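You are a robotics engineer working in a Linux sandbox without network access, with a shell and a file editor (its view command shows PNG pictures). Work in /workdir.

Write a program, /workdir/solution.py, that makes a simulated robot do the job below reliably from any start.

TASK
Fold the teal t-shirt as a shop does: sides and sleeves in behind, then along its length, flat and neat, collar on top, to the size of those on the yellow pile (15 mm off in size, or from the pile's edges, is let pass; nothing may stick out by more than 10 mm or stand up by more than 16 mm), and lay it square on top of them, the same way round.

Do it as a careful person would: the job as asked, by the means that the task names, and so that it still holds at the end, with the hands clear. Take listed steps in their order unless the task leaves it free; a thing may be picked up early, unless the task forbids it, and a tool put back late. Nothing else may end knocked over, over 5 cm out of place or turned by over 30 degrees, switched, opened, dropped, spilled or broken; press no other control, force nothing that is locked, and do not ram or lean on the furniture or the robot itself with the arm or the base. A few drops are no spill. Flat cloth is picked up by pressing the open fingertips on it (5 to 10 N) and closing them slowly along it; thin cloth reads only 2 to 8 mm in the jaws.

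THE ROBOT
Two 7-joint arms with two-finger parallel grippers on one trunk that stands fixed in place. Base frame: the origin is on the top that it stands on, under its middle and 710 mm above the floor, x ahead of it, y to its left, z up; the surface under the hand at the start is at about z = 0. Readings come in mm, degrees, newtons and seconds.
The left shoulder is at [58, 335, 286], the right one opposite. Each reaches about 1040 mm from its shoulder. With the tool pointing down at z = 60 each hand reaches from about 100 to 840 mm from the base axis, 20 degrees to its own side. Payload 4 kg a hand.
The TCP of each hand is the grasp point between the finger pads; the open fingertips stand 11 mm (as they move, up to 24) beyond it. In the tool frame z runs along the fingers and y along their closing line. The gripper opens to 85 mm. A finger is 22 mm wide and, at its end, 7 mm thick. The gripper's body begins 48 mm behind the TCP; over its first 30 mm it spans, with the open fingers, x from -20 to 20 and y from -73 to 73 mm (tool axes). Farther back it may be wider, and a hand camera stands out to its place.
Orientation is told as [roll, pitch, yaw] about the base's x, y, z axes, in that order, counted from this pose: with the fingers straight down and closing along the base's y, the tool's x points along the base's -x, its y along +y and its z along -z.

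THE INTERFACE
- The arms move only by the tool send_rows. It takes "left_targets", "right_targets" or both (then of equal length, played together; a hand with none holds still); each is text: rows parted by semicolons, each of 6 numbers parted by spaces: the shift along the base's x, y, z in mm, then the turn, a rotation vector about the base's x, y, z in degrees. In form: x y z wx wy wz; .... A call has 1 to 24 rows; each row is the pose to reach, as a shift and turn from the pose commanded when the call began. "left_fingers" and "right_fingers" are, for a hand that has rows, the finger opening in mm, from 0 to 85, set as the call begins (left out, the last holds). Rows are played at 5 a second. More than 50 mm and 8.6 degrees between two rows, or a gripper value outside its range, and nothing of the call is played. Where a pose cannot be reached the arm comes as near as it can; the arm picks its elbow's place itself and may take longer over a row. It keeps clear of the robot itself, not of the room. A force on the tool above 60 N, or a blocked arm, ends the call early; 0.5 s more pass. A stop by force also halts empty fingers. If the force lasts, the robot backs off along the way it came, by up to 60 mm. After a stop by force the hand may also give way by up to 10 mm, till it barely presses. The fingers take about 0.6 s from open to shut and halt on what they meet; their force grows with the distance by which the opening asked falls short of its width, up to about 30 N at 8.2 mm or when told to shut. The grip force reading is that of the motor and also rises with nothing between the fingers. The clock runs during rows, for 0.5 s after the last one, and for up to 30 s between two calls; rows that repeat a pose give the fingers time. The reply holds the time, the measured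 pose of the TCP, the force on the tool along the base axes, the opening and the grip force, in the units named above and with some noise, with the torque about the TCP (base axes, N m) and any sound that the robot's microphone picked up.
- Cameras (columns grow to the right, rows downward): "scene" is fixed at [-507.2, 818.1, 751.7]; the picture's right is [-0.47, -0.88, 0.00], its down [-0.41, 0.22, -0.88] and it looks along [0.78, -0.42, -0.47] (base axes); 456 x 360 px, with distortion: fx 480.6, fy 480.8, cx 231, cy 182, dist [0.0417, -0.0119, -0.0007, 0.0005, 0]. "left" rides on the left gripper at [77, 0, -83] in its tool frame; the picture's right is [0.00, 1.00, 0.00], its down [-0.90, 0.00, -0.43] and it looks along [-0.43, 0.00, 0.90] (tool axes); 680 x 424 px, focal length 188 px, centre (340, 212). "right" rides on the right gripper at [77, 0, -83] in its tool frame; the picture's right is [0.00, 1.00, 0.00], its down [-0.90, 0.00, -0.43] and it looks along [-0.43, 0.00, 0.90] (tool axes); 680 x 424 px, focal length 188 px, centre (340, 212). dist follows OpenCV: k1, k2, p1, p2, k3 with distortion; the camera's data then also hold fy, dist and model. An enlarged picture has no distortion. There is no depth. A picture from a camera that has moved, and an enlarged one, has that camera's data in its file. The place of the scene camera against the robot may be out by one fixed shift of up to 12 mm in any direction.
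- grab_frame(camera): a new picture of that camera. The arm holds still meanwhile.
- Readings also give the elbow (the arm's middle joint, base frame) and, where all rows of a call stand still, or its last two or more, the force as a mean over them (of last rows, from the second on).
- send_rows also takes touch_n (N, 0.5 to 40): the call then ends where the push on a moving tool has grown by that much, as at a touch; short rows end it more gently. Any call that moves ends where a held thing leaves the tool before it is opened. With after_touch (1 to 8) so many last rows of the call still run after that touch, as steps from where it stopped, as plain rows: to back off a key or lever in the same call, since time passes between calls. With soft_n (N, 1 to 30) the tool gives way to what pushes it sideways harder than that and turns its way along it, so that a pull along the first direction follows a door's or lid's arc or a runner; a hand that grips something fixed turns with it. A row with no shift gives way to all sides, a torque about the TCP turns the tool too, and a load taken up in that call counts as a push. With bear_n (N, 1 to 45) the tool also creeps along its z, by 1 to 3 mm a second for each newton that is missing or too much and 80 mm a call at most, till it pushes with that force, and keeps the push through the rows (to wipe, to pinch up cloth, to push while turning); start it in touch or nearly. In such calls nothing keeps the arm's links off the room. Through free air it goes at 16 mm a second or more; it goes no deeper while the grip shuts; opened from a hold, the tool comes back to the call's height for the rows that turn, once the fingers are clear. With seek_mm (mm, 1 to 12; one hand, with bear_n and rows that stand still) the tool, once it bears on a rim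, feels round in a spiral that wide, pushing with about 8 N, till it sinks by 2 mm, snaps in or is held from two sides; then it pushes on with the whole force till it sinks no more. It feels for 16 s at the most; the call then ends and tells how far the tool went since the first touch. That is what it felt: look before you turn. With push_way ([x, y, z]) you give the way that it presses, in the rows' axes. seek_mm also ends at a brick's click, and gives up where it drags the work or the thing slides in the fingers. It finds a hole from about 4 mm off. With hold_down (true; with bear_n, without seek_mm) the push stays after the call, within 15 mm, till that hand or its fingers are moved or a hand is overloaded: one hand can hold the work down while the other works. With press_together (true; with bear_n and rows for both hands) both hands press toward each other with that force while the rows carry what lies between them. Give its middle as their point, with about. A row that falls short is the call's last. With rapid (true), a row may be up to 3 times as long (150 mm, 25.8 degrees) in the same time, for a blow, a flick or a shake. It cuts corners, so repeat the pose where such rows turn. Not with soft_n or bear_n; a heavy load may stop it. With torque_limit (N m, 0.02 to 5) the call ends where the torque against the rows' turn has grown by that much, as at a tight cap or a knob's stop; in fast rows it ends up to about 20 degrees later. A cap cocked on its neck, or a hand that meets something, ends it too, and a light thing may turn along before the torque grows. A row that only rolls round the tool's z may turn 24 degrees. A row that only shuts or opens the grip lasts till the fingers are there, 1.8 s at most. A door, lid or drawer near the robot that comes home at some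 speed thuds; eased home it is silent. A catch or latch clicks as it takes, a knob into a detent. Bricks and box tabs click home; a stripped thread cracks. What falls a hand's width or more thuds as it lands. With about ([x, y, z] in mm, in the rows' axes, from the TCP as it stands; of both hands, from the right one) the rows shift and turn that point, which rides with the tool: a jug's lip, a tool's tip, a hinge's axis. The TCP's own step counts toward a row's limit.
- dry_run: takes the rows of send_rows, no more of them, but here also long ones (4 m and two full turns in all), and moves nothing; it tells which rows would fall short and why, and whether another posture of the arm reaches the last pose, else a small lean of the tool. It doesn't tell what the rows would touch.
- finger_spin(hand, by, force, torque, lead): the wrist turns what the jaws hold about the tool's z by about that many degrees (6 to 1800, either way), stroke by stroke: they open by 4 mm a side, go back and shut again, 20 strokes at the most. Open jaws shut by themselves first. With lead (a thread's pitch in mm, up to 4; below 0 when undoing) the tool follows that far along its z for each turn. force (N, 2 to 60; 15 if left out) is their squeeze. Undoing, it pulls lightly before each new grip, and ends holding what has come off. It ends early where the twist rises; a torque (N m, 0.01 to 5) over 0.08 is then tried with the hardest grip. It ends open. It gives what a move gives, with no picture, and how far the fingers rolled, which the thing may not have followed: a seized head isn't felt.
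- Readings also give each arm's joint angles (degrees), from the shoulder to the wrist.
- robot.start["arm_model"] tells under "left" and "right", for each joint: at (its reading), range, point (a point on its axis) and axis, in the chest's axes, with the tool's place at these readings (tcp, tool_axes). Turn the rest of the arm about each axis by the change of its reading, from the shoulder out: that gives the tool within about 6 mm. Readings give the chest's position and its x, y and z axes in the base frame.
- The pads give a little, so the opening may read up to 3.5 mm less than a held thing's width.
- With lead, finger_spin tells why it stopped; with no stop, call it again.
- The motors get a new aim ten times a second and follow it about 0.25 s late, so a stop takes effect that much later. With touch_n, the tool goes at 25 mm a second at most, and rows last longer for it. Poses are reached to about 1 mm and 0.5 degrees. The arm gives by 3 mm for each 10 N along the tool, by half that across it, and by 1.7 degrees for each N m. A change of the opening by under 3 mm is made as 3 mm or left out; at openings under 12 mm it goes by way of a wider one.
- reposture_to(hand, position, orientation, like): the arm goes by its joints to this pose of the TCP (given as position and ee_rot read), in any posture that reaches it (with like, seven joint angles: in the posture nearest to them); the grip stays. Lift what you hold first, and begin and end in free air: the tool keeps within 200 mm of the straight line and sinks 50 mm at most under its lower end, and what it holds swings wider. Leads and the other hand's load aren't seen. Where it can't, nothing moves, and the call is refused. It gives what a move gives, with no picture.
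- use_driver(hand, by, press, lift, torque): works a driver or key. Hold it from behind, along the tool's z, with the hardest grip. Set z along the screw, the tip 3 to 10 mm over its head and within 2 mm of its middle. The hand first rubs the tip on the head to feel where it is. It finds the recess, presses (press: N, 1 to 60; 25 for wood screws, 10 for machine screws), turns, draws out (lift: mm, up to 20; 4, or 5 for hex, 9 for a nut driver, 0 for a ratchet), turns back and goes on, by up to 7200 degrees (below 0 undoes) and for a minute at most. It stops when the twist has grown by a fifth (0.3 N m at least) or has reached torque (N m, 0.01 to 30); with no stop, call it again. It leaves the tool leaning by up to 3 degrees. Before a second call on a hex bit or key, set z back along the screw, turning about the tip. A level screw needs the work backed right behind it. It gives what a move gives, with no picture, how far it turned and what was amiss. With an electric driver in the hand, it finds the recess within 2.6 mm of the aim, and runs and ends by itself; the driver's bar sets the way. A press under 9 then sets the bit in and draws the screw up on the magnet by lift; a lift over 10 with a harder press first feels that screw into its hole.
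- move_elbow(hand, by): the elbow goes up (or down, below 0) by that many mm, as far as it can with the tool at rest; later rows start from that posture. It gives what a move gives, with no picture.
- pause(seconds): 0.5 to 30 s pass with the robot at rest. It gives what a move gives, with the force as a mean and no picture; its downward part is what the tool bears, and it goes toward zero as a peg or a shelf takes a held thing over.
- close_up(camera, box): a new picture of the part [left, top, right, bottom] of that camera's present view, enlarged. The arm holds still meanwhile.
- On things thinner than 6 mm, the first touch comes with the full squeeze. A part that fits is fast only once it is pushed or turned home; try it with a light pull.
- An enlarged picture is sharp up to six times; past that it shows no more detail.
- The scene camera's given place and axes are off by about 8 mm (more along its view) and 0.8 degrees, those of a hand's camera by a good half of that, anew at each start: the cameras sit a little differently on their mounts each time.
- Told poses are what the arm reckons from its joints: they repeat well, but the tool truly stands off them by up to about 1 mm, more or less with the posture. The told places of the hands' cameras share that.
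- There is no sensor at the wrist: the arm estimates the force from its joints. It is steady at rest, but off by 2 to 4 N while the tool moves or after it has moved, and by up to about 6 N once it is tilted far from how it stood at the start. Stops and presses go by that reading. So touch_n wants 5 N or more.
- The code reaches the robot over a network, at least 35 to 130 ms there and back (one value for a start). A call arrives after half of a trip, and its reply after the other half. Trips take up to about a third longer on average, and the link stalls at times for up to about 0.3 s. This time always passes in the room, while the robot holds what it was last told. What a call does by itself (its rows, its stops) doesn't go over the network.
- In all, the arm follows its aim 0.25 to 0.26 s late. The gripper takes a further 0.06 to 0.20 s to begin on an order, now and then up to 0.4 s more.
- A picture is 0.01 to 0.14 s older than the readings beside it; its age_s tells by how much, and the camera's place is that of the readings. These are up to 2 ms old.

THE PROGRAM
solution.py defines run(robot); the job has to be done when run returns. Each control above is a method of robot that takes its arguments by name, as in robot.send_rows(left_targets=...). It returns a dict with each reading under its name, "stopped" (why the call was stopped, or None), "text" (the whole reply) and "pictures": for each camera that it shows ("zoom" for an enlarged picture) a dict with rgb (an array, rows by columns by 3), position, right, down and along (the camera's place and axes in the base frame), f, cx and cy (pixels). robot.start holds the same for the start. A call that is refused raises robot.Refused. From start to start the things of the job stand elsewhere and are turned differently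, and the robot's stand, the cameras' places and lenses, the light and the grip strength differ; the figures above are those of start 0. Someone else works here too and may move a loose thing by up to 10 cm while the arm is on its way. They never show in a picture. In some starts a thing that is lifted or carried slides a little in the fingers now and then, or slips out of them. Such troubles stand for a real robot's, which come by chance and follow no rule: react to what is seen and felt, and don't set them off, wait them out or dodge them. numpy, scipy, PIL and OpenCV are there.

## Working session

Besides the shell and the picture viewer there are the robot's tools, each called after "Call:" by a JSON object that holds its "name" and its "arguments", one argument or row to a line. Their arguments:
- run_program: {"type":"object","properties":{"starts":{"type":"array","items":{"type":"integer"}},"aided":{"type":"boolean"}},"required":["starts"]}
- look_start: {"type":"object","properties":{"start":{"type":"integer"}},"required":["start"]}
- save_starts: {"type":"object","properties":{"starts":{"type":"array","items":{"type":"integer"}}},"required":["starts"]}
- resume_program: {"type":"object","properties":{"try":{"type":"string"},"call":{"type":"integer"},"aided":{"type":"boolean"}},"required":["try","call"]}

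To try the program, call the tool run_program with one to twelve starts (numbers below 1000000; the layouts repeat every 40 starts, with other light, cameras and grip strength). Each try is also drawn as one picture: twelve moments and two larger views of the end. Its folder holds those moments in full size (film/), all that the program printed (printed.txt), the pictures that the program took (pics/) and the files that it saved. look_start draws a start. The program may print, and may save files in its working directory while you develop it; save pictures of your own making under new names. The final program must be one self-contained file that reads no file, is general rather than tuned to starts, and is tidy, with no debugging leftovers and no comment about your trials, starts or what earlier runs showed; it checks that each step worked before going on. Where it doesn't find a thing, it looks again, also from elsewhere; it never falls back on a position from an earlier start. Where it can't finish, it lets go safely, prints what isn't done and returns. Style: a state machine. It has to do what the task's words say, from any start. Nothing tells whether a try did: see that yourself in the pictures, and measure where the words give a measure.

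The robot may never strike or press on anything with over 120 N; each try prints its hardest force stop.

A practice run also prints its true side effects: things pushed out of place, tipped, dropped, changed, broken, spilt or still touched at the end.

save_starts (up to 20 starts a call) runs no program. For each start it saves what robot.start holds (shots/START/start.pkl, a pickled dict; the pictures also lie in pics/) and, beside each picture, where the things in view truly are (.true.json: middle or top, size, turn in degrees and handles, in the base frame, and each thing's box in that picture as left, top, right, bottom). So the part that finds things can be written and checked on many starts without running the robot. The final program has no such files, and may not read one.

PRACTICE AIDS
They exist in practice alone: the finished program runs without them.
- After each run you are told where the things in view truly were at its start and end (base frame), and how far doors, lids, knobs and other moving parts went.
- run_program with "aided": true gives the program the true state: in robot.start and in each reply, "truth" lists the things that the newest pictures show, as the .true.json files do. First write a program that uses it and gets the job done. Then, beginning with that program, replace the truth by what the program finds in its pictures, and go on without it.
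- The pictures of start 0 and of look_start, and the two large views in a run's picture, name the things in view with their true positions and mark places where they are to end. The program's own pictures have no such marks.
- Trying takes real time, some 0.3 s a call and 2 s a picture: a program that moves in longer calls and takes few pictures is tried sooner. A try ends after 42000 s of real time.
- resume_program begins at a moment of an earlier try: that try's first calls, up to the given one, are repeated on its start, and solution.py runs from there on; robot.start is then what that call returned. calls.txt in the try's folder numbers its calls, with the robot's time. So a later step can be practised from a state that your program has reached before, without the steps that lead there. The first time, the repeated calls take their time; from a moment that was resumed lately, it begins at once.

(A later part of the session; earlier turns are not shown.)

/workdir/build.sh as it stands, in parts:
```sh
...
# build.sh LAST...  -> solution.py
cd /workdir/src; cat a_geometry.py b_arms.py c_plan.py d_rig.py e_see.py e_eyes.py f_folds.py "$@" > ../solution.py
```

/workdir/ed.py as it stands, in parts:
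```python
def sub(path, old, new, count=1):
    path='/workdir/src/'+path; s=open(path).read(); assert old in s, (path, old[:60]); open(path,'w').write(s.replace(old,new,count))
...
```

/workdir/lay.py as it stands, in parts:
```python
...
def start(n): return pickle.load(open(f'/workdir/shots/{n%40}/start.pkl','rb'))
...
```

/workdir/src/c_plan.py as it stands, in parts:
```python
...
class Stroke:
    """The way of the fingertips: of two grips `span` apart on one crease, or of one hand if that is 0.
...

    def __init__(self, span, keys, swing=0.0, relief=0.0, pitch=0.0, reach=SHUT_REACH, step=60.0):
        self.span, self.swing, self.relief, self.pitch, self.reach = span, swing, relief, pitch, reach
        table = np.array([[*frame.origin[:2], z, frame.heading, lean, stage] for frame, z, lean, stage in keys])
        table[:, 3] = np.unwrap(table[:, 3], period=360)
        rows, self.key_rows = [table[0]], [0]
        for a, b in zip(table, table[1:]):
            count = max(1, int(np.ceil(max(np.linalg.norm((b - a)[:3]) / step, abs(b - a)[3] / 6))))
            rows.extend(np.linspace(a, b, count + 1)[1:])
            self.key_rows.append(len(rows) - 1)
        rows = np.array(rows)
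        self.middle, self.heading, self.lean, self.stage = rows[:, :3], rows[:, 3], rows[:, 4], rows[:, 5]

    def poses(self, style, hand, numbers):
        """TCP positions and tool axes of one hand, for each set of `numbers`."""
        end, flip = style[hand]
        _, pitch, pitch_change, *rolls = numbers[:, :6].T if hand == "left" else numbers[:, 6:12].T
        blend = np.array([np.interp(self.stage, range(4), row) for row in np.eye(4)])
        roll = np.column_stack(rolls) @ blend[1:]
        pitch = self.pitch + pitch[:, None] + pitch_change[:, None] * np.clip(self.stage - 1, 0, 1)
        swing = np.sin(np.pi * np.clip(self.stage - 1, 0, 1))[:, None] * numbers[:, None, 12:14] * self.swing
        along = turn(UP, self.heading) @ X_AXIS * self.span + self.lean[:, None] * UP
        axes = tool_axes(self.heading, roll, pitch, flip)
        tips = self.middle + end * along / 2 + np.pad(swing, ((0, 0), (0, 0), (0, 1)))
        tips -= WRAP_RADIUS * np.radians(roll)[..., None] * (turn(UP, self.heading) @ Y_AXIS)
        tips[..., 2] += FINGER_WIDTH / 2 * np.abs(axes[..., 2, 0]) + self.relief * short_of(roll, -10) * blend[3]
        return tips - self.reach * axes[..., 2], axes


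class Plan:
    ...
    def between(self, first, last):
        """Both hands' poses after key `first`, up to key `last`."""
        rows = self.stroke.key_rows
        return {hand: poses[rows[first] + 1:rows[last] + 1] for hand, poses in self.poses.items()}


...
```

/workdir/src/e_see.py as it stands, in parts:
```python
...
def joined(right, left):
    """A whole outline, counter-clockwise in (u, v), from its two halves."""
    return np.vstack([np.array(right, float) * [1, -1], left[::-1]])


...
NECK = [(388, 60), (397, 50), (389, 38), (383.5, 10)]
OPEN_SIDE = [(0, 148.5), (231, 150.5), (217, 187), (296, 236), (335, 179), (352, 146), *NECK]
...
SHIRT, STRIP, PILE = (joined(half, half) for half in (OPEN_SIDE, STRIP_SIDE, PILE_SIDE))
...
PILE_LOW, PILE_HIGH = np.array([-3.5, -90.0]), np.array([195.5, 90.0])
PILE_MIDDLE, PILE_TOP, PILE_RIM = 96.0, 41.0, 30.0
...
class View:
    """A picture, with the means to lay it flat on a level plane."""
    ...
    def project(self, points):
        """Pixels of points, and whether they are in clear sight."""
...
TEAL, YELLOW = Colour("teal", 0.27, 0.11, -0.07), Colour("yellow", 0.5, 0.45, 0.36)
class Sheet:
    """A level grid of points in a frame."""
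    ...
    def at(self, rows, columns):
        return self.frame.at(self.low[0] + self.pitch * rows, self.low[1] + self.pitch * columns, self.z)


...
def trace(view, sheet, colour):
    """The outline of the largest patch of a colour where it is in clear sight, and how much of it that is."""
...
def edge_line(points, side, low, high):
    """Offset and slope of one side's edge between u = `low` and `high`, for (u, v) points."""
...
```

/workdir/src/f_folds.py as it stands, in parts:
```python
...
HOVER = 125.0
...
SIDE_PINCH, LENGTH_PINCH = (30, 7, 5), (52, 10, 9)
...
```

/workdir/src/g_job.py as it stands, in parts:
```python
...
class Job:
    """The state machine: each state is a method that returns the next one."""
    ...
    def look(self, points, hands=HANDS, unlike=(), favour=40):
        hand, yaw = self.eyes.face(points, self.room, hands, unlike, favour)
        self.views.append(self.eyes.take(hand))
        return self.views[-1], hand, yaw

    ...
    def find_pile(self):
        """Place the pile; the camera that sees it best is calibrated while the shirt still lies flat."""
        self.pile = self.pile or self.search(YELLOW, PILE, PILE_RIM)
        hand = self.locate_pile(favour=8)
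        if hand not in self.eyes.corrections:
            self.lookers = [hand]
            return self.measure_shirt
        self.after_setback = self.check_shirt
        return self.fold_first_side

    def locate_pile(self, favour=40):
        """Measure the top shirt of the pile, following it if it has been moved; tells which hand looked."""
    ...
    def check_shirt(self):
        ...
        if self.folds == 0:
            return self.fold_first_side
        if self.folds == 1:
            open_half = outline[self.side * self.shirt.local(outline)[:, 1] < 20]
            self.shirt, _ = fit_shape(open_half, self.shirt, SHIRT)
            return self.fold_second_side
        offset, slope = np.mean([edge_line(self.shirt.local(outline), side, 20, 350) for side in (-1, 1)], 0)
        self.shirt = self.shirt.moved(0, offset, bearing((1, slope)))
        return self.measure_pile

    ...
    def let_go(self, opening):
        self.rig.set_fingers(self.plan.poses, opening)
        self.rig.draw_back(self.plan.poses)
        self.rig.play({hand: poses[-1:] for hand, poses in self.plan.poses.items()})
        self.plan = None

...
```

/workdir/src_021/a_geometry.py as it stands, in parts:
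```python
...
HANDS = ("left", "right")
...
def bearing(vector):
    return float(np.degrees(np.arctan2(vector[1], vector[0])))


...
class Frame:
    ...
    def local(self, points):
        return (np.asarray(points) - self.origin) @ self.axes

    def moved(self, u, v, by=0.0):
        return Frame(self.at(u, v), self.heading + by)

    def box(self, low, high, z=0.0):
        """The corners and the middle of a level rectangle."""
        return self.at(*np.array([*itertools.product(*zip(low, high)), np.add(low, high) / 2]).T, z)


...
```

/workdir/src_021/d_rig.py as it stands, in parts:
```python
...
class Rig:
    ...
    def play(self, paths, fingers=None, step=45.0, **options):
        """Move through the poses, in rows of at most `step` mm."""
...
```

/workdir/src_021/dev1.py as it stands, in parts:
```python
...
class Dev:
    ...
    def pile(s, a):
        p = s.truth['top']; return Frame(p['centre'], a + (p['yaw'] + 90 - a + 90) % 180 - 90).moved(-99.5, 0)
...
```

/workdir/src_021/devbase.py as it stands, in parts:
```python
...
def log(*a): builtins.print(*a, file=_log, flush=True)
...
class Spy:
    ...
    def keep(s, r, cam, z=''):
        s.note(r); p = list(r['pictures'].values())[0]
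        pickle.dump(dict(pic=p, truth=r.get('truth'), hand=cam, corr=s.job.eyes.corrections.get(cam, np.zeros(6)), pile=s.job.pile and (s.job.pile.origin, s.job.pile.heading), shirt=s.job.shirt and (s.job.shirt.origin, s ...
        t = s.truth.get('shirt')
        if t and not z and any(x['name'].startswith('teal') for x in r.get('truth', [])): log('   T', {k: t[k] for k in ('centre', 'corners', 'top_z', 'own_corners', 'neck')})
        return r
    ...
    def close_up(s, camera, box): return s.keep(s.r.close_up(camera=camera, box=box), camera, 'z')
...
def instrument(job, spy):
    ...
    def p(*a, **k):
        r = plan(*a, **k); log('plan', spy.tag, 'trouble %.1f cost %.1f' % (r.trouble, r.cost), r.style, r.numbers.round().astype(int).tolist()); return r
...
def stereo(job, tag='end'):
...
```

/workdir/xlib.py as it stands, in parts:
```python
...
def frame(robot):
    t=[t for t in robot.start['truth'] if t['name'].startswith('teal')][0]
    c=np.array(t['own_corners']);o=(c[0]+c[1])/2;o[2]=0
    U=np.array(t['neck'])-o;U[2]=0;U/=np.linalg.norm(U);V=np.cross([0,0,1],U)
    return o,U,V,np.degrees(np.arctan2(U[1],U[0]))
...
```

View /workdir/tmp/m.png

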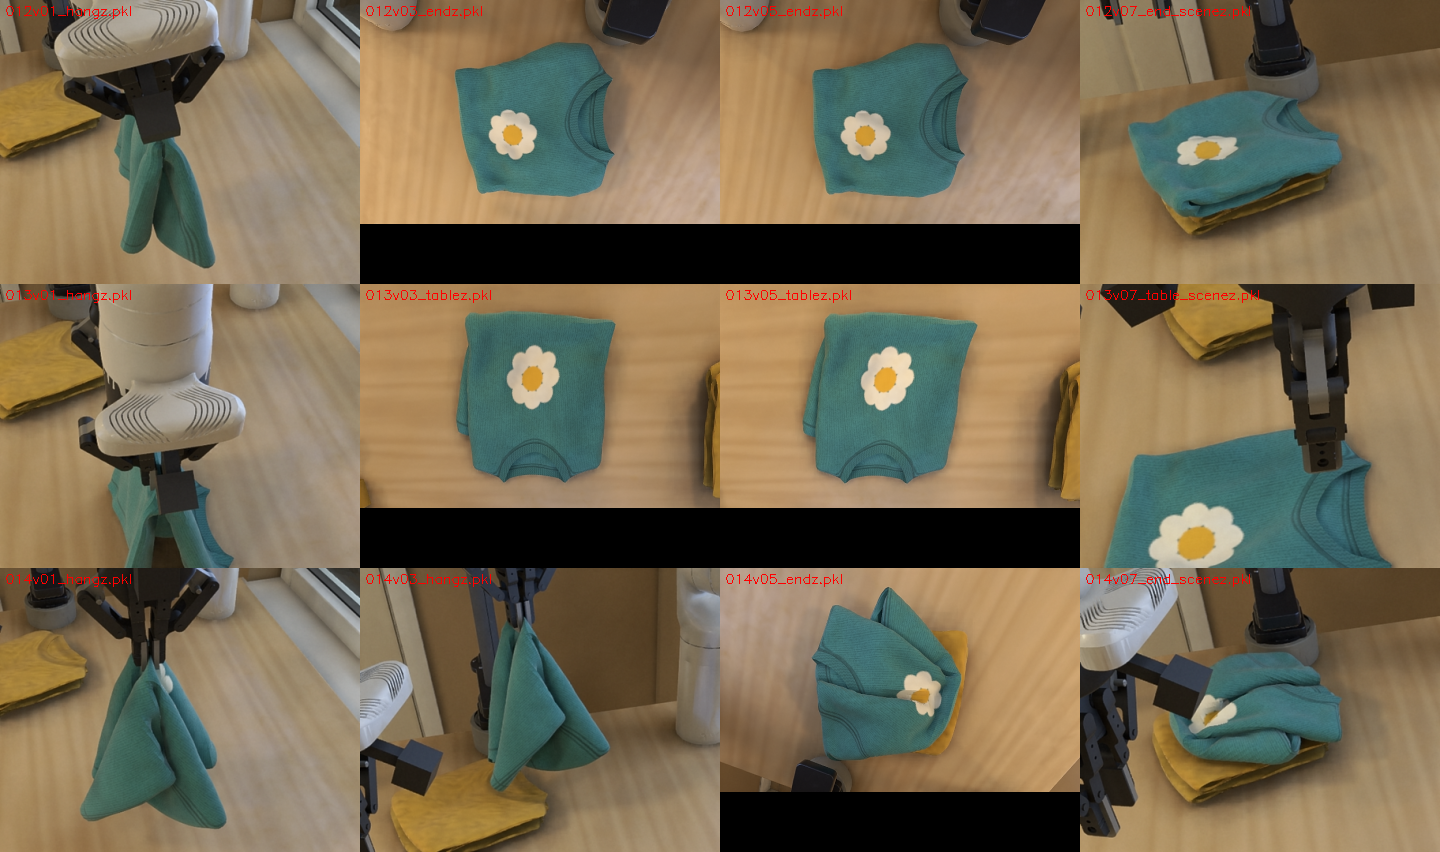

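```bash
cd /workdir; cp -r src src_026; cat mock1.py | head -120
```

```text
import sys,pickle,json,os,time
import lay
os.makedirs('/workdir/tmp/x_start'+sys.argv[1],exist_ok=True);os.chdir('/workdir/tmp/x_start'+sys.argv[1])
exec(open('/workdir/solution.py').read().replace("open('log.txt', 'w')","sys.stdout if os.environ.get('V') else open(os.devnull,'w')").replace("pickle.dump(","(lambda *a:0)("))
class Mock:
    class Refused(Exception):pass
    def __init__(s,n):
        s.start=lay.start(n);s.start['truth']=lay.things(n);s.n=n
        s.a={h:Chain(s.start,h) for h in HANDS};s.q={h:np.array(s.start[h+'_joint angles'],float) for h in HANDS};s.t=0;s.moves=0
        s.c={h:(np.array(s.start[h+'_position']),TOOL_DOWN) for h in HANDS};s.worst=[]
    def rep(s,cam=None):
        d=dict(s.start);d['time']=s.t
        for h in HANDS: d[h+'_position']=s.c[h][0].round(1).tolist();d[h+'_ee_rot']=Rotation.from_matrix(s.c[h][1]@TOOL_DOWN).as_euler('xyz',degrees=True).round(2).tolist();d[h+'_joint angles']=s.q[h].round(1).tolist()
        if cam:
            p=dict(s.start['pictures'][cam])
            if cam in HANDS:
                t,R=s.c[cam];p.update(position=t+R@[77,0,-83],right=R@[0,1,0],down=R@[-.9,0,-.43],along=R@[-.43,0,.9])
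                p['rgb']=s.render(p)
            d['pictures']={cam:p}
        return d
    def render(s,p):
        o,a,c,b=lay.layout(s.n)
        if c is None: c,b=np.array([-60,200,0.]),a
        f=Frame(o,a);pf=Frame(c+s.slid,b).moved(-96,0);shape=SHIRT.copy()
        if s.pinches>=1: f=f.moved(0,-45-s.drag);shape=HALF_FOLDED[-1].copy()
        if s.pinches>=2: f=f.moved(0,48);shape=STRIP.copy()
        if s.pinches>=3: f=pf.moved(-201,0);shape[:,0]=np.maximum(shape[:,0],199)
        ray=(np.stack([*np.meshgrid(np.arange(680.)-340,np.arange(424.)-212),np.full((424,680),188.)],-1))@np.array([p['right'],p['down'],p['along']])
        im=np.zeros((424,680,3),'u1');im[:]=(180,145,110)
        for fr,sh,z,col in ((pf,PILE,30,(190,150,55)),(f,shape,[3,3,9,55][min(s.pinches,3)],(65,125,125))):
            P=fr.local(p['position']+ray*((z-p['position'][2])/np.minimum(ray[...,2:],-1e-3)))
            m=cv2.fillPoly(np.zeros((1200,1200),'u1'),[np.round((sh+[100,300])*2).astype('i4')],1)
            im[cv2.remap(m,((P[...,:2]+[100,300])*2).clip(-5,1300).astype('f4'),None,cv2.INTER_NEAREST)>0]=col
        return im
    pinches=0;drag=0;slid=np.zeros(3)
    def grab_frame(s,camera): return s.rep(camera)
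    def close_up(s,camera,box): return s.rep(camera)
    def pause(s,seconds): return s.rep()
    def check(s,what):
        L={h:s.a[h].limbs(s.q[h]) for h in HANDS};g=gap_between(L['left'][0],L['right'][0])
        big=type('R',(),{'depth':lambda self,p:np.full(p.shape[:-1],999.)})()
        tr=max(arm_trouble(s.a[h],s.q[h],L[h][0],big) for h in HANDS)
        if g<12 or tr>10: s.worst.append((what,round(s.t),round(float(g)),round(float(tr))))
    def reposture_to(s,hand,position,orientation,like):
        q0=s.q[hand];s.moves+=1
        for k in np.linspace(0,1,15)[1:]: s.q[hand]=q0+(np.array(like)-q0)*k;s.check('post')
        s.t+=5;s.c[hand]=(np.array(position),Rotation.from_euler('xyz',orientation,degrees=True).as_matrix()@TOOL_DOWN);return s.rep()
    def send_rows(s,**k):
        rows={h:np.array([r.split() for r in k[h+'_targets'].split(';')],float) for h in HANDS if h+'_targets' in k}
        c0=dict(s.c)
        if 'touch_n' in k:
            d=list(rows.values())[0][-1,:3]*[1,1,0];L=np.linalg.norm(d);s.slid=s.slid+d*(1-28/L if abs(list(rows.values())[0][-1,2])>20 else 1) if L>28 else s.slid
        if k.get('left_fingers',k.get('right_fingers'))==0: s.pinches+=1;s.p0=s.c['left'][0]
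        if k.get('left_fingers')==24 and s.pinches==1: s.drag=np.linalg.norm((s.c['left'][0]-s.p0)[:2])-37
        for h in HANDS:
            if h+'_fingers' in k: s.start[h+'_opening']=k[h+'_fingers'] or 5.5
        for i in range(len(list(rows.values())[0])):
            for h in rows:
                r=rows[h][i];new=(c0[h][0]+r[:3],Rotation.from_rotvec(r[3:],degrees=True).as_matrix()@c0[h][1])
                assert np.linalg.norm(new[0]-s.c[h][0])<=50 and np.degrees(Rotation.from_matrix(new[1]@s.c[h][1].T).magnitude())<8.6
                s.c[h]=new;s.q[h]=s.a[h].follow(s.q[h][None],new[0][None],new[1][None],3)[0]
            s.check('rows');s.t+=.2
        s.t+=.5
        return s.rep()
for n in map(int,sys.argv[1:2]):
    os.makedirs(f'/workdir/tmp/x_start{n}',exist_ok=True);m=Mock(n);os.chdir(f'/workdir/tmp/x_start{n}');t=time.time();run(m)
    print(n,'cpu %.0f'%(time.time()-t),'t %.0f'%m.t,'repostures',m.moves,'bad',len(m.worst),m.worst[::max(1,len(m.worst)//4)],flush=True)
```

```bash
cd /workdir; cat > e6.py <<'EOF'
from ed import *
sub('c_plan.py','relief=0.0, pitch=0.0,','relief=0.0, rolls=(0, 0, 0, 0), pitch=0.0,')
sub('c_plan.py','''        table = np.array([[*frame''','''        self.rolls = np.array(rolls, float)
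        table = np.array([[*frame''')
sub('c_plan.py','roll = np.column_stack(rolls) @ blend[1:]','roll = self.rolls @ blend + np.column_stack(rolls) @ blend[1:]')
EOF
python e6.py
cat > src/dev6.py <<'EOF'
def scene(job, tag, point, size=170):
    spy = job.rig.robot; old, spy.tag = spy.tag, tag
    v = View(spy.start['pictures']['scene']); px = v.project(point + size * np.array(list(itertools.product((-.8, .8), (-.8, .8), (-.6, .6)))))[0]
    lo, hi = np.clip(px.min(0), 0, np.array(v.rgb.shape[1::-1]) - 40), np.clip(px.max(0), 40, v.rgb.shape[1::-1])
    spy.close_up('scene', [int(x) for x in (*lo, *hi)]); spy.tag = old
def tell(job, tag, frame):
    t = job.rig.robot.truth.get('shirt')
    if t: log('TRUTH', tag, 'top', t['top_z'], 'own', frame.local(np.array(t['own_corners'])).round().tolist(), 'neck', frame.local(np.array(t['neck'])).round().tolist())
A, B, C = ((82, 81), (91, 92)), ((75, 82), (85, 93)), ((62, 82), (72, 93))
P1, P2, P3, P4 = (150, 60, 0), (165, 80, 10), (148, 80, 0), (172, 56, 10)
VARIANTS = [(150, A, P1, 14, 0), (150, B, P2, 14, 0), (135, A, P3, 14, -25), (135, B, P4, 14, 0), (165, A, P2, 14, -25), (165, B, P1, 14, -25),
            (150, A, P4, 14, 20), (150, B, P3, 24, 0), (120, A, P1, 24, -25), (120, B, P2, 20, 20), (0, B, None, 14, -20), (0, C, None, 14, 0)]
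H, LINES, PINCH, RELEASE, ROLL = VARIANTS[VAR % 12]
FIRST_LINE, SECOND_LINE = np.array(LINES, float)
FIRST_SIDE = [(0, FIRST_LINE[0] - 8), (380, FIRST_LINE[1] - 4), *NECK]; w = (FIRST_LINE + SECOND_LINE) / 2
STRIP_SIDE = [(0, w[0]), (375, w[1] + 2), *NECK]; STRIP = joined(STRIP_SIDE, STRIP_SIDE)
HALF_FOLDED = {-1: joined(FIRST_SIDE, OPEN_SIDE), 1: joined(OPEN_SIDE, FIRST_SIDE)}
def table_stroke(strip, h):
    crease = strip.moved(198, 0, -90)
    way = [(8, 28, .1), (70, h - 35, .7), (120, h, 1), (70, h, 2), (10, h - 18, 2.3), (-70, 75, 2.6), (-125, 16, 2.9), (-135, 11, 3), (-135, HOVER, 3)]
    return Stroke(116, [(crease, HOVER, 0, 0), (crease, 0, 0, 0)] + [(crease.moved(0, v), z, 0, s) for v, z, s in way])
def carry_stroke(packet, pile, line, opening, roll0):
    grip, r = packet.moved(line, 0, 90), line - opening / 2 + 7
    keys = [(grip, HOVER, 0, 0), (grip, 0, 0, 0), (grip.moved(0, 5), 28, 0, .1), (grip.moved(0, 50), 125, 0, .6), (grip.moved(0, 90), PILE_TOP + r + 25, 0, 1)]
    way = [(0, r + 25, 2), (5, r + 3, 2.1), (.42 * r, .88 * r, 2.3), (.78 * r, .6 * r, 2.6), (r - 4, RELEASE + 18, 3), (r, RELEASE, 3), (r, 100, 3)]
    return Stroke(120, keys + [(pile.moved(u, 0, 90), PILE_TOP + z, 0, s) for u, z, s in way], swing=4, rolls=(roll0, 0, 0, ROLL))
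def zig_stroke(strip, pile):
    grip = strip.moved(352, 0, 90)
    keys = [(grip, HOVER, 0, 0), (grip, 0, 0, 0), (grip.moved(0, 5), 28, 0, .1), (grip.moved(0, 110), 230, 0, .6), (grip.moved(0, 210), 392, 0, 1)]
    way = [(205, 350, 2), (195, 318, 2), (100, 220, 2), (-10, 138, 2.1), (40, 128, 2.3), (100, 85, 2.6), (132, RELEASE + 18, 3), (137, RELEASE, 3), (137, 100, 3)]
    return Stroke(120, keys + [(pile.moved(u, 0, 90), PILE_TOP + z, 0, s) for u, z, s in way], swing=4, rolls=(0, 0, 0, ROLL))
def middle(job): return np.mean([job.rig.aim[h][0] for h in HANDS], 0)
def fold_length(job):
    plan = job.planner.plan(table_stroke(job.shirt, H), job.room)
    job.grip(plan, *LENGTH_PINCH)
    for a, b in ((2, 5), (5, 7)): job.rig.play(plan.between(a, b), step=30); scene(job, 'T', middle(job) * [1, 1, .4])
    job.rig.play(plan.between(7, -2), step=30); job.let_go(30)
    job.shirt = job.shirt.moved(198 - 135 - 20, 0); job.rig.robot.tag = 'check_shirt'
    view, _, _ = job.look(job.shirt.box(PILE_LOW - 35, PILE_HIGH + 35, 15))
    outline, seen = trace(view, Sheet(job.shirt, (-150, -250), (350, 250), 14, 1), TEAL)
    offset, slope = np.mean([edge_line(job.shirt.local(outline), side, 25, 165) for side in (-1, 1)], 0)
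    f = job.shirt.moved(0, offset, bearing((1, slope))); p = f.local(outline); log('PACKET', p.min(0).round(), p.max(0).round())
    job.shirt = f.moved(p[:, 0].max() - 197, 0); tell(job, 'table', job.shirt); scene(job, 'T', job.shirt.at(100, 0, 20), 130)
    job.folds = 3; job.rig.robot.tag = 'measure_pile'; job.locate_pile(); job.rig.robot.tag = 'carry'
    line, opening, roll0 = PINCH
    plan = job.planner.plan(carry_stroke(job.shirt, job.pile, line, opening, roll0), job.room); job.doubted = job.shirt
    job.grip(plan, opening, 10, 18); scene(job, 'C', middle(job) * [1, 1, .4], 130)
    for a, b in ((2, 5), (5, 8), (8, -2)): job.rig.play(plan.between(a, b), step=30); scene(job, 'C', middle(job) - [0, 0, 60 if b > 0 else 20], 140); tell(job, 'carry', job.pile)
    job.laid, job.after_setback = True, job.check_packet
    job.let_go(opening); scene(job, 'C', job.pile.at(100, 0, 55), 130); tell(job, 'pile', job.pile)
    return job.check_packet
def zig(job):
    job.rig.robot.tag = 'measure_pile'; job.locate_pile(); job.rig.robot.tag = 'carry'
    plan = job.planner.plan(zig_stroke(job.shirt, job.pile), job.room)
    job.grip(plan, 44, 10, 9)
    for a, b in ((2, 4), (4, 5), (5, 7), (7, 8), (8, -2)):
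        job.rig.play(plan.between(a, b), step=30); m = middle(job); scene(job, 'C', m * [1, 1, .5], max(140, m[2] * .75)); tell(job, 'carry', job.pile)
    job.laid, job.after_setback = True, job.check_packet
    job.let_go(44); scene(job, 'C', job.pile.at(100, 0, 55), 130); tell(job, 'pile', job.pile)
    return job.check_packet
MOST_SETBACKS = 1
Job.measure_pile = fold_length if H else zig
Job.forms = property(lambda s: [SHIRT, HALF_FOLDED[s.side], STRIP, PILE][:max(3, s.folds + 1)])
def run(robot):
    spy = Spy(robot); job = Job(spy); instrument(job, spy); log('VARIANT', VARIANTS[VAR % 12])
    job.run()
    if job.laid and not os.environ.get('V'): stereo(job)
EOF
sed -e 's/        if s.pinches>=3: f=pf.moved(-201,0);shape\[:,0\]=np.maximum(shape\[:,0\],199)/        if s.pinches>=3: f=pf.moved(-201,0) if s.pinches>3 or not globals().get("H",1) else f.moved(-155,0);shape[:,0]=np.maximum(shape[:,0],199)/' -e 's/\[3,3,9,55\]\[min(s.pinches,3)\]/[3,3,9,14,55][min(s.pinches,4)]/' -i mock1.py
./build.sh g_job.py devbase.py dev6.py; timeout 570 ./mall.sh 59 419 18 165 2>&1 | tail; for n in 59 419 18 165; do grep -h "^plan\|SETBACK\|Error\|line \|PACKET\|cpu" tmp/o$n.txt | cut -c1-170; done
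```

```text
plan fold_first_side trouble 0.0 cost 0.0 {'left': (1, 0), 'right': (-1, 0)} [0, 0, 0, 0, 0, 0, 0, 0, 0, 0, 0, 0, 0, 0]
plan fold_first_side trouble 0.0 cost 0.0 {'left': (-1, 0), 'right': (1, 0)} [0, 0, 0, 0, 0, 0, 0, 0, 0, 0, 0, 0, 0, 0]
plan fold_second_side trouble 0.0 cost 0.0 {'left': (-1, 0), 'right': (1, 0)} [0, 0, 0, 0, 0, 0, 0, 0, 0, 0, 0, 0, 0, 0]
  edge_line (-1, [-80.3, -88.5])
  edge_line (1, [80.3, 88.5])
plan measure_pile trouble 0.0 cost 0.3 {'left': (1, 1), 'right': (-1, 0)} [-5, 7, 0, -1, -1, -1, -1, -8, -1, 2, 0, 1, 1, 1]
  edge_line (-1, [-81.5, -99.4])
  edge_line (1, [80.4, 98.2])
PACKET [ -0. -89.  14.] [197.  90.  14.]
plan carry trouble 0.0 cost 0.5 {'left': (-1, 0), 'right': (1, 1)} [-3, -9, 0, 2, 4, -1, 0, 6, -1, -1, 11, 3, 2, -3]
59 cpu 50 t 180 repostures 26 bad 0 []
plan fold_first_side trouble 0.0 cost 0.0 {'left': (1, 0), 'right': (-1, 0)} [0, 0, 0, 0, 0, 0, 0, 0, 0, 0, 0, 0, 0, 0]
plan fold_first_side trouble 0.0 cost 0.0 {'left': (-1, 0), 'right': (1, 0)} [0, 0, 0, 0, 0, 0, 0, 0, 0, 0, 0, 0, 0, 0]
plan fold_second_side trouble 0.0 cost 0.0 {'left': (-1, 0), 'right': (1, 0)} [0, 0, 0, 0, 0, 0, 0, 0, 0, 0, 0, 0, 0, 0]
  edge_line (-1, [-80.3, -88.5])
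  edge_line (1, [80.3, 88.5])
plan carry trouble 0.0 cost 2.2 {'left': (-1, 0), 'right': (1, 1)} [-8, -8, -1, 16, 0, -4, -5, 7, -2, -4, 20, 23, 12, 2]
419 cpu 44 t 155 repostures 22 bad 0 []
plan fold_first_side trouble 0.0 cost 0.0 {'left': (1, 0), 'right': (-1, 0)} [0, 0, 0, 0, 0, 0, 0, 0, 0, 0, 0, 0, 0, 0]
plan fold_first_side trouble 0.0 cost 0.0 {'left': (-1, 0), 'right': (1, 0)} [0, 0, 0, 0, 0, 0, 0, 0, 0, 0, 0, 0, 0, 0]
plan fold_second_side trouble 0.0 cost 0.0 {'left': (-1, 0), 'right': (1, 0)} [0, 0, 0, 0, 0, 0, 0, 0, 0, 0, 0, 0, 0, 0]
  edge_line (-1, [-86.6, -88.0])
  edge_line (1, [86.5, 88.1])
plan measure_pile trouble 0.0 cost 0.5 {'left': (1, 1), 'right': (-1, 0)} [-6, 4, 1, -1, 0, -1, -6, -13, 0, 5, 4, 0, -2, 2]
  edge_line (-1, [-86.9, -91.3])
  edge_line (1, [86.5, 90.4])
PACKET [ -0. -89.  14.] [198.  89.  14.]
plan carry trouble 0.0 cost 0.4 {'left': (1, 1), 'right': (-1, 0)} [1, 6, 0, 1, 2, -6, -2, -9, 0, -4, 1, 0, 0, 0]
18 cpu 50 t 165 repostures 23 bad 0 []
plan fold_first_side trouble 0.0 cost 0.0 {'left': (1, 0), 'right': (-1, 0)} [0, 0, 0, 0, 0, 0, 0, 0, 0, 0, 0, 0, 0, 0]
plan fold_first_side trouble 0.0 cost 0.0 {'left': (-1, 0), 'right': (1, 0)} [0, 0, 0, 0, 0, 0, 0, 0, 0, 0, 0, 0, 0, 0]
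plan fold_second_side trouble 0.0 cost 0.0 {'left': (-1, 0), 'right': (1, 0)} [0, 0, 0, 0, 0, 0, 0, 0, 0, 0, 0, 0, 0, 0]
  edge_line (-1, [-86.5, -88.1])
  edge_line (1, [86.3, 88.2])
plan measure_pile trouble 0.0 cost 0.4 {'left': (-1, 0), 'right': (1, 1)} [-3, -6, 0, -2, 2, -5, 2, 10, 1, -1, 1, 0, 3, -4]
  edge_line (-1, [-86.6, -90.1])
  edge_line (1, [86.9, 90.7])
PACKET [ -0. -89.  14.] [197.  89.  14.]
plan carry trouble 0.0 cost 3.0 {'left': (1, 1), 'right': (-1, 1)} [-16, 16, 1, 11, -6, -5, -2, -15, -2, -5, 23, 18, 17, -6]
165 cpu 50 t 167 repostures 23 bad 0 []
```

Call:
{"name": "run_program", "arguments": {
  "starts": [498,538,578,618,658,698,738,778,818,858,898,938],
  "aided": true
}}

```text
start 498: the program ran to its end; ended at 239 s after 106 calls; force stops 0; side effects: none; picture: runs/027_start498/film.png
truly, at the start (base frame, mm): teal t-shirt middle [513.0, 66.0, 2.0], its own corners (two of the hem, then the upper outer ends) [[346.0, -126.0, 2.0], [646.0, -151.0, 3.0], [751.0, 147.0, 3.0], [293.0, 186.0, 3.0]], the middle of its top edge [529.0, 245.0, 2.0], 100% lying open; window handle middle [394.0, 499.0, 367.0], turned to 0.0 degrees (shut 0.0, open 90.0); folded yellow t-shirt middle [187.0, -63.0, 30.0], turned 20.0 degrees; folded yellow t-shirt middle [181.0, -71.0, 10.0], turned 17.0 degrees
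truly, at the end (base frame, mm): teal t-shirt middle [190.0, -72.0, 54.0], its own corners (two of the hem, then the upper outer ends) [[140.0, -12.0, 49.0], [231.0, 16.0, 51.0], [200.0, -23.0, 58.0], [205.0, -38.0, 55.0]], the middle of its top edge [165.0, -4.0, 45.0], 27% lying open; folded yellow t-shirt middle [187.0, -63.0, 30.0], turned 20.0 degrees
truly, parts that move: window handle turns from 0 (shut) to 90 (open) degrees: 0 at the start, 0 to 0 on the way, 0 at the end
Not done: the folded shirt is 22 mm off the pile's edges.

start 538: the program ran to its end; ended at 276 s after 108 calls; force stops 0; side effects: none; picture: runs/027_start538/film.png
truly, at the start (base frame, mm): teal t-shirt middle [513.0, 66.0, 2.0], its own corners (two of the hem, then the upper outer ends) [[346.0, -126.0, 2.0], [646.0, -151.0, 3.0], [751.0, 147.0, 3.0], [293.0, 186.0, 3.0]], the middle of its top edge [529.0, 245.0, 2.0], 100% lying open; folded yellow t-shirt middle [187.0, -63.0, 30.0], turned 20.0 degrees; folded yellow t-shirt middle [181.0, -71.0, 10.0], turned 17.0 degrees
truly, at the end (base frame, mm): teal t-shirt middle [189.0, -73.0, 53.0], its own corners (two of the hem, then the upper outer ends) [[126.0, -11.0, 66.0], [195.0, 18.0, 55.0], [184.0, -17.0, 49.0], [186.0, -19.0, 54.0]], the middle of its top edge [162.0, 8.0, 55.0], 28% lying open; folded yellow t-shirt middle [187.0, -63.0, 30.0], turned 20.0 degrees; folded yellow t-shirt middle [181.0, -71.0, 10.0], turned 17.0 degrees
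truly, parts that move: window handle turns from 0 (shut) to 90 (open) degrees: 0 at the start, 0 to 0 on the way, 0 at the end
Not done: the folded shirt is 16 mm off the pile's edges.

start 578: the simulator could not run this start; take another

start 618: the program ran to its end; ended at 256 s after 110 calls; force stops 0; side effects: none; picture: runs/027_start618/film.png
truly, at the start (base frame, mm): teal t-shirt middle [513.0, 66.0, 2.0], its own corners (two of the hem, then the upper outer ends) [[346.0, -126.0, 2.0], [646.0, -151.0, 3.0], [751.0, 147.0, 3.0], [293.0, 186.0, 3.0]], the middle of its top edge [529.0, 245.0, 2.0], 100% lying open; folded yellow t-shirt middle [187.0, -63.0, 30.0], turned 20.0 degrees; folded yellow t-shirt middle [181.0, -71.0, 10.0], turned 17.0 degrees
truly, at the end (base frame, mm): teal t-shirt middle [247.0, -93.0, 42.0], its own corners (two of the hem, then the upper outer ends) [[320.0, -44.0, 2.0], [358.0, -130.0, 1.0], [267.0, -115.0, 47.0], [143.0, -114.0, 42.0]], the middle of its top edge [168.0, -14.0, 42.0], 34% lying open; folded yellow t-shirt middle [187.0, -63.0, 30.0], turned 20.0 degrees; folded yellow t-shirt middle [181.0, -71.0, 10.0], turned 17.0 degrees
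truly, parts that move: window handle turns from 0 (shut) to 90 (open) degrees: 0 at the start, 0 to 0 on the way, 0 at the end
Not done: the folded shirt is 62 mm off the pile's edges.

start 658: the program ran to its end; ended at 221 s after 105 calls; force stops 0; side effects: none; picture: runs/027_start658/film.png
truly, at the start (base frame, mm): teal t-shirt middle [513.0, 66.0, 2.0], its own corners (two of the hem, then the upper outer ends) [[346.0, -126.0, 2.0], [646.0, -151.0, 3.0], [751.0, 147.0, 3.0], [293.0, 186.0, 3.0]], the middle of its top edge [529.0, 245.0, 2.0], 100% lying open; folded yellow t-shirt middle [187.0, -63.0, 30.0], turned 20.0 degrees; folded yellow t-shirt middle [181.0, -71.0, 10.0], turned 17.0 degrees
truly, at the end (base frame, mm): teal t-shirt middle [201.0, -105.0, 50.0], its own corners (two of the hem, then the upper outer ends) [[120.0, -47.0, 58.0], [249.0, 3.0, 54.0], [206.0, -66.0, 47.0], [192.0, -92.0, 55.0]], the middle of its top edge [177.0, -16.0, 46.0], 30% lying open; folded yellow t-shirt middle [187.0, -63.0, 30.0], turned 20.0 degrees; folded yellow t-shirt middle [181.0, -71.0, 10.0], turned 17.0 degrees
truly, parts that move: window handle turns from 0 (shut) to 90 (open) degrees: 0 at the start, 0 to 0 on the way, 0 at the end
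Not done: the folded shirt is 42 mm off the pile's edges.

start 698: the program ran to its end; ended at 251 s after 105 calls; force stops 0; side effects: none; picture: runs/027_start698/film.png
truly, at the start (base frame, mm): teal t-shirt middle [513.0, 66.0, 2.0], its own corners (two of the hem, then the upper outer ends) [[346.0, -126.0, 2.0], [646.0, -151.0, 3.0], [751.0, 147.0, 3.0], [293.0, 186.0, 3.0]], the middle of its top edge [529.0, 245.0, 2.0], 100% lying open; window handle middle [394.0, 499.0, 367.0], turned to 0.0 degrees (shut 0.0, open 90.0); folded yellow t-shirt middle [187.0, -63.0, 30.0], turned 20.0 degrees; folded yellow t-shirt middle [181.0, -71.0, 10.0], turned 17.0 degrees; window sash middle [542.0, 572.0, 680.0], turned to 0.0 degrees (shut 0.0, open 80.0)
truly, at the end (base frame, mm): teal t-shirt middle [194.0, -91.0, 52.0], its own corners (two of the hem, then the upper outer ends) [[129.0, -31.0, 53.0], [229.0, -24.0, 59.0], [205.0, -42.0, 50.0], [191.0, -49.0, 51.0]], the middle of its top edge [172.0, -18.0, 45.0], 29% lying open; folded yellow t-shirt middle [187.0, -63.0, 30.0], turned 20.0 degrees; folded yellow t-shirt middle [181.0, -71.0, 10.0], turned 17.0 degrees
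truly, parts that move: window handle turns from 0 (shut) to 90 (open) degrees: 0 at the start, 0 to 0 on the way, 0 at the end; window sash turns from 0 (shut) to 80 (open) degrees: 0 at the start, 0 to 0 on the way, 0 at the end
Not done: the folded shirt is 37 mm off the pile's edges.

start 738: the program ran to its end; ended at 228 s after 102 calls; force stops 0; side effects: none; picture: runs/027_start738/film.png
truly, at the start (base frame, mm): teal t-shirt middle [513.0, 66.0, 2.0], its own corners (two of the hem, then the upper outer ends) [[346.0, -126.0, 2.0], [646.0, -151.0, 3.0], [751.0, 147.0, 3.0], [293.0, 186.0, 3.0]], the middle of its top edge [529.0, 245.0, 2.0], 100% lying open; window handle middle [394.0, 499.0, 367.0], turned to 0.0 degrees (shut 0.0, open 90.0); folded yellow t-shirt middle [187.0, -63.0, 30.0], turned 20.0 degrees; folded yellow t-shirt middle [181.0, -71.0, 10.0], turned 17.0 degrees; window sash middle [543.0, 572.0, 680.0], turned to 0.0 degrees (shut 0.0, open 80.0)
truly, at the end (base frame, mm): teal t-shirt middle [229.0, -86.0, 42.0], its own corners (two of the hem, then the upper outer ends) [[322.0, -14.0, 12.0], [401.0, -112.0, 8.0], [197.0, -31.0, 42.0], [113.0, -173.0, 1.0]], the middle of its top edge [148.0, 6.0, 42.0], 42% lying open; folded yellow t-shirt middle [187.0, -63.0, 30.0], turned 20.0 degrees; folded yellow t-shirt middle [181.0, -71.0, 10.0], turned 17.0 degrees; window handle middle [394.0, 499.0, 367.0], turned to 0.0 degrees (shut 0.0, open 90.0)
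truly, parts that move: window handle turns from 0 (shut) to 90 (open) degrees: 0 at the start, 0 to 0 on the way, 0 at the end; window sash turns from 0 (shut) to 80 (open) degrees: 0 at the start, 0 to 0 on the way, 0 at the end
Not done: the folded shirt is 70 mm off the pile's edges.

start 778: the program ran to its end; ended at 243 s after 104 calls; force stops 0; side effects: none; picture: runs/027_start778/film.png
truly, at the start (base frame, mm): teal t-shirt middle [513.0, 66.0, 2.0], its own corners (two of the hem, then the upper outer ends) [[346.0, -126.0, 2.0], [646.0, -151.0, 3.0], [751.0, 147.0, 3.0], [293.0, 186.0, 3.0]], the middle of its top edge [529.0, 245.0, 2.0], 100% lying open; window handle middle [394.0, 499.0, 367.0], turned to 0.0 degrees (shut 0.0, open 90.0); folded yellow t-shirt middle [187.0, -63.0, 30.0], turned 20.0 degrees; folded yellow t-shirt middle [181.0, -71.0, 10.0], turned 17.0 degrees
truly, at the end (base frame, mm): teal t-shirt middle [193.0, -69.0, 54.0], its own corners (two of the hem, then the upper outer ends) [[146.0, -11.0, 48.0], [194.0, 16.0, 46.0], [175.0, -29.0, 52.0], [207.0, -25.0, 63.0]], the middle of its top edge [162.0, 3.0, 46.0], 27% lying open; folded yellow t-shirt middle [187.0, -63.0, 30.0], turned 20.0 degrees; folded yellow t-shirt middle [181.0, -71.0, 10.0], turned 17.0 degrees
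truly, parts that move: window handle turns from 0 (shut) to 90 (open) degrees: 0 at the start, 0 to 0 on the way, 0 at the end
Not done: the folded shirt is 18 mm off the pile's edges.

start 818: the program ran to its end; ended at 228 s after 104 calls; force stops 0; side effects: none; picture: runs/027_start818/film.png
truly, at the start (base frame, mm): teal t-shirt middle [513.0, 66.0, 2.0], its own corners (two of the hem, then the upper outer ends) [[346.0, -126.0, 2.0], [646.0, -151.0, 3.0], [751.0, 147.0, 3.0], [293.0, 186.0, 3.0]], the middle of its top edge [529.0, 245.0, 2.0], 100% lying open; folded yellow t-shirt middle [187.0, -63.0, 30.0], turned 20.0 degrees; folded yellow t-shirt middle [181.0, -71.0, 10.0], turned 17.0 degrees
truly, at the end (base frame, mm): teal t-shirt middle [242.0, -104.0, 43.0], its own corners (two of the hem, then the upper outer ends) [[318.0, -87.0, 2.0], [348.0, -175.0, 1.0], [200.0, -82.0, 42.0], [128.0, -192.0, 1.0]], the middle of its top edge [169.0, -10.0, 42.0], 36% lying open; folded yellow t-shirt middle [187.0, -63.0, 30.0], turned 20.0 degrees; folded yellow t-shirt middle [181.0, -71.0, 10.0], turned 17.0 degrees
truly, parts that move: window handle turns from 0 (shut) to 90 (open) degrees: 0 at the start, 0 to 0 on the way, 0 at the end
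Not done: the folded shirt is 74 mm off the pile's edges.

start 858: the program ran to its end; ended at 198 s after 79 calls; force stops 0; side effects: none; picture: runs/027_start858/film.png
truly, at the start (base frame, mm): teal t-shirt middle [513.0, 66.0, 2.0], its own corners (two of the hem, then the upper outer ends) [[346.0, -126.0, 2.0], [646.0, -151.0, 3.0], [751.0, 147.0, 3.0], [293.0, 186.0, 3.0]], the middle of its top edge [529.0, 245.0, 2.0], 100% lying open; window handle middle [394.0, 499.0, 367.0], turned to 0.0 degrees (shut 0.0, open 90.0); folded yellow t-shirt middle [187.0, -63.0, 30.0], turned 20.0 degrees; folded yellow t-shirt middle [181.0, -71.0, 10.0], turned 17.0 degrees
truly, at the end (base frame, mm): teal t-shirt middle [515.0, -20.0, 13.0], its own corners (two of the hem, then the upper outer ends) [[491.0, -3.0, 2.0], [560.0, -17.0, 1.0], [507.0, 23.0, 9.0], [539.0, 27.0, 12.0]], the middle of its top edge [519.0, 82.0, 2.0], 31% lying open; yellow shampoo bar box middle [843.0, 30.0, 15.0], turned -3.0 degrees; green curl butter jar middle [850.0, -60.0, 21.0], turned -7.0 degrees; folded yellow t-shirt middle [187.0, -63.0, 30.0], turned 20.0 degrees; folded yellow t-shirt middle [181.0, -71.0, 10.0], turned 17.0 degrees; purple scalp oil box middle [910.0, 110.0, 17.0], turned 2.0 degrees; silver edge balm tin middle [935.0, 10.0, 14.0], turned 9.0 degrees; pink hair mask jar middle [935.0, -80.0, 21.0], turned 4.0 degrees
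truly, parts that move: window handle turns from 0 (shut) to 90 (open) degrees: 0 at the start, 0 to 0 on the way, 0 at the end
measure_pile: 88.0 is not a number from 0 to 85
Not done: the teal shirt is not folded.

start 898: the program ran to its end; ended at 187 s after 85 calls; force stops 0; side effects: none; picture: runs/027_start898/film.png
truly, at the start (base frame, mm): teal t-shirt middle [513.0, 66.0, 2.0], its own corners (two of the hem, then the upper outer ends) [[346.0, -126.0, 2.0], [646.0, -151.0, 3.0], [751.0, 147.0, 3.0], [293.0, 186.0, 3.0]], the middle of its top edge [529.0, 245.0, 2.0], 100% lying open; window handle middle [394.0, 499.0, 367.0], turned to 0.0 degrees (shut 0.0, open 90.0); folded yellow t-shirt middle [187.0, -63.0, 30.0], turned 20.0 degrees; folded yellow t-shirt middle [181.0, -71.0, 10.0], turned 17.0 degrees; window sash middle [543.0, 572.0, 680.0], turned to 0.0 degrees (shut 0.0, open 80.0)
truly, at the end (base frame, mm): teal t-shirt middle [173.0, -63.0, 50.0], its own corners (two of the hem, then the upper outer ends) [[63.0, 9.0, 5.0], [222.0, 42.0, 45.0], [184.0, -63.0, 46.0], [185.0, -97.0, 51.0]], the middle of its top edge [165.0, -9.0, 53.0], 34% lying open; folded yellow t-shirt middle [187.0, -63.0, 30.0], turned 20.0 degrees; folded yellow t-shirt middle [181.0, -71.0, 10.0], turned 17.0 degrees
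truly, parts that move: window handle turns from 0 (shut) to 90 (open) degrees: 0 at the start, 0 to 0 on the way, 0 at the end; window sash turns from 0 (shut) to 80 (open) degrees: 0 at the start, 0 to 0 on the way, 0 at the end
Not done: the folded shirt is 29 mm off the pile's edges.

start 938: the program ran to its end; ended at 178 s after 84 calls; force stops 0; side effects: none; picture: runs/027_start938/film.png
truly, at the start (base frame, mm): teal t-shirt middle [513.0, 66.0, 2.0], its own corners (two of the hem, then the upper outer ends) [[346.0, -126.0, 2.0], [646.0, -151.0, 3.0], [751.0, 147.0, 3.0], [293.0, 186.0, 3.0]], the middle of its top edge [529.0, 245.0, 2.0], 100% lying open; folded yellow t-shirt middle [187.0, -63.0, 30.0], turned 20.0 degrees; folded yellow t-shirt middle [181.0, -71.0, 10.0], turned 17.0 degrees
truly, at the end (base frame, mm): teal t-shirt middle [182.0, -62.0, 54.0], its own corners (two of the hem, then the upper outer ends) [[89.0, 3.0, 22.0], [215.0, 40.0, 42.0], [191.0, -39.0, 51.0], [206.0, -58.0, 59.0]], the middle of its top edge [167.0, -21.0, 56.0], 32% lying open; folded yellow t-shirt middle [187.0, -63.0, 30.0], turned 20.0 degrees; folded yellow t-shirt middle [181.0, -71.0, 10.0], turned 17.0 degrees
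truly, parts that move: window handle turns from 0 (shut) to 90 (open) degrees: 0 at the start, 0 to 0 on the way, 0 at the end
Not done: the folded shirt is 29 mm off the pile's edges.
```

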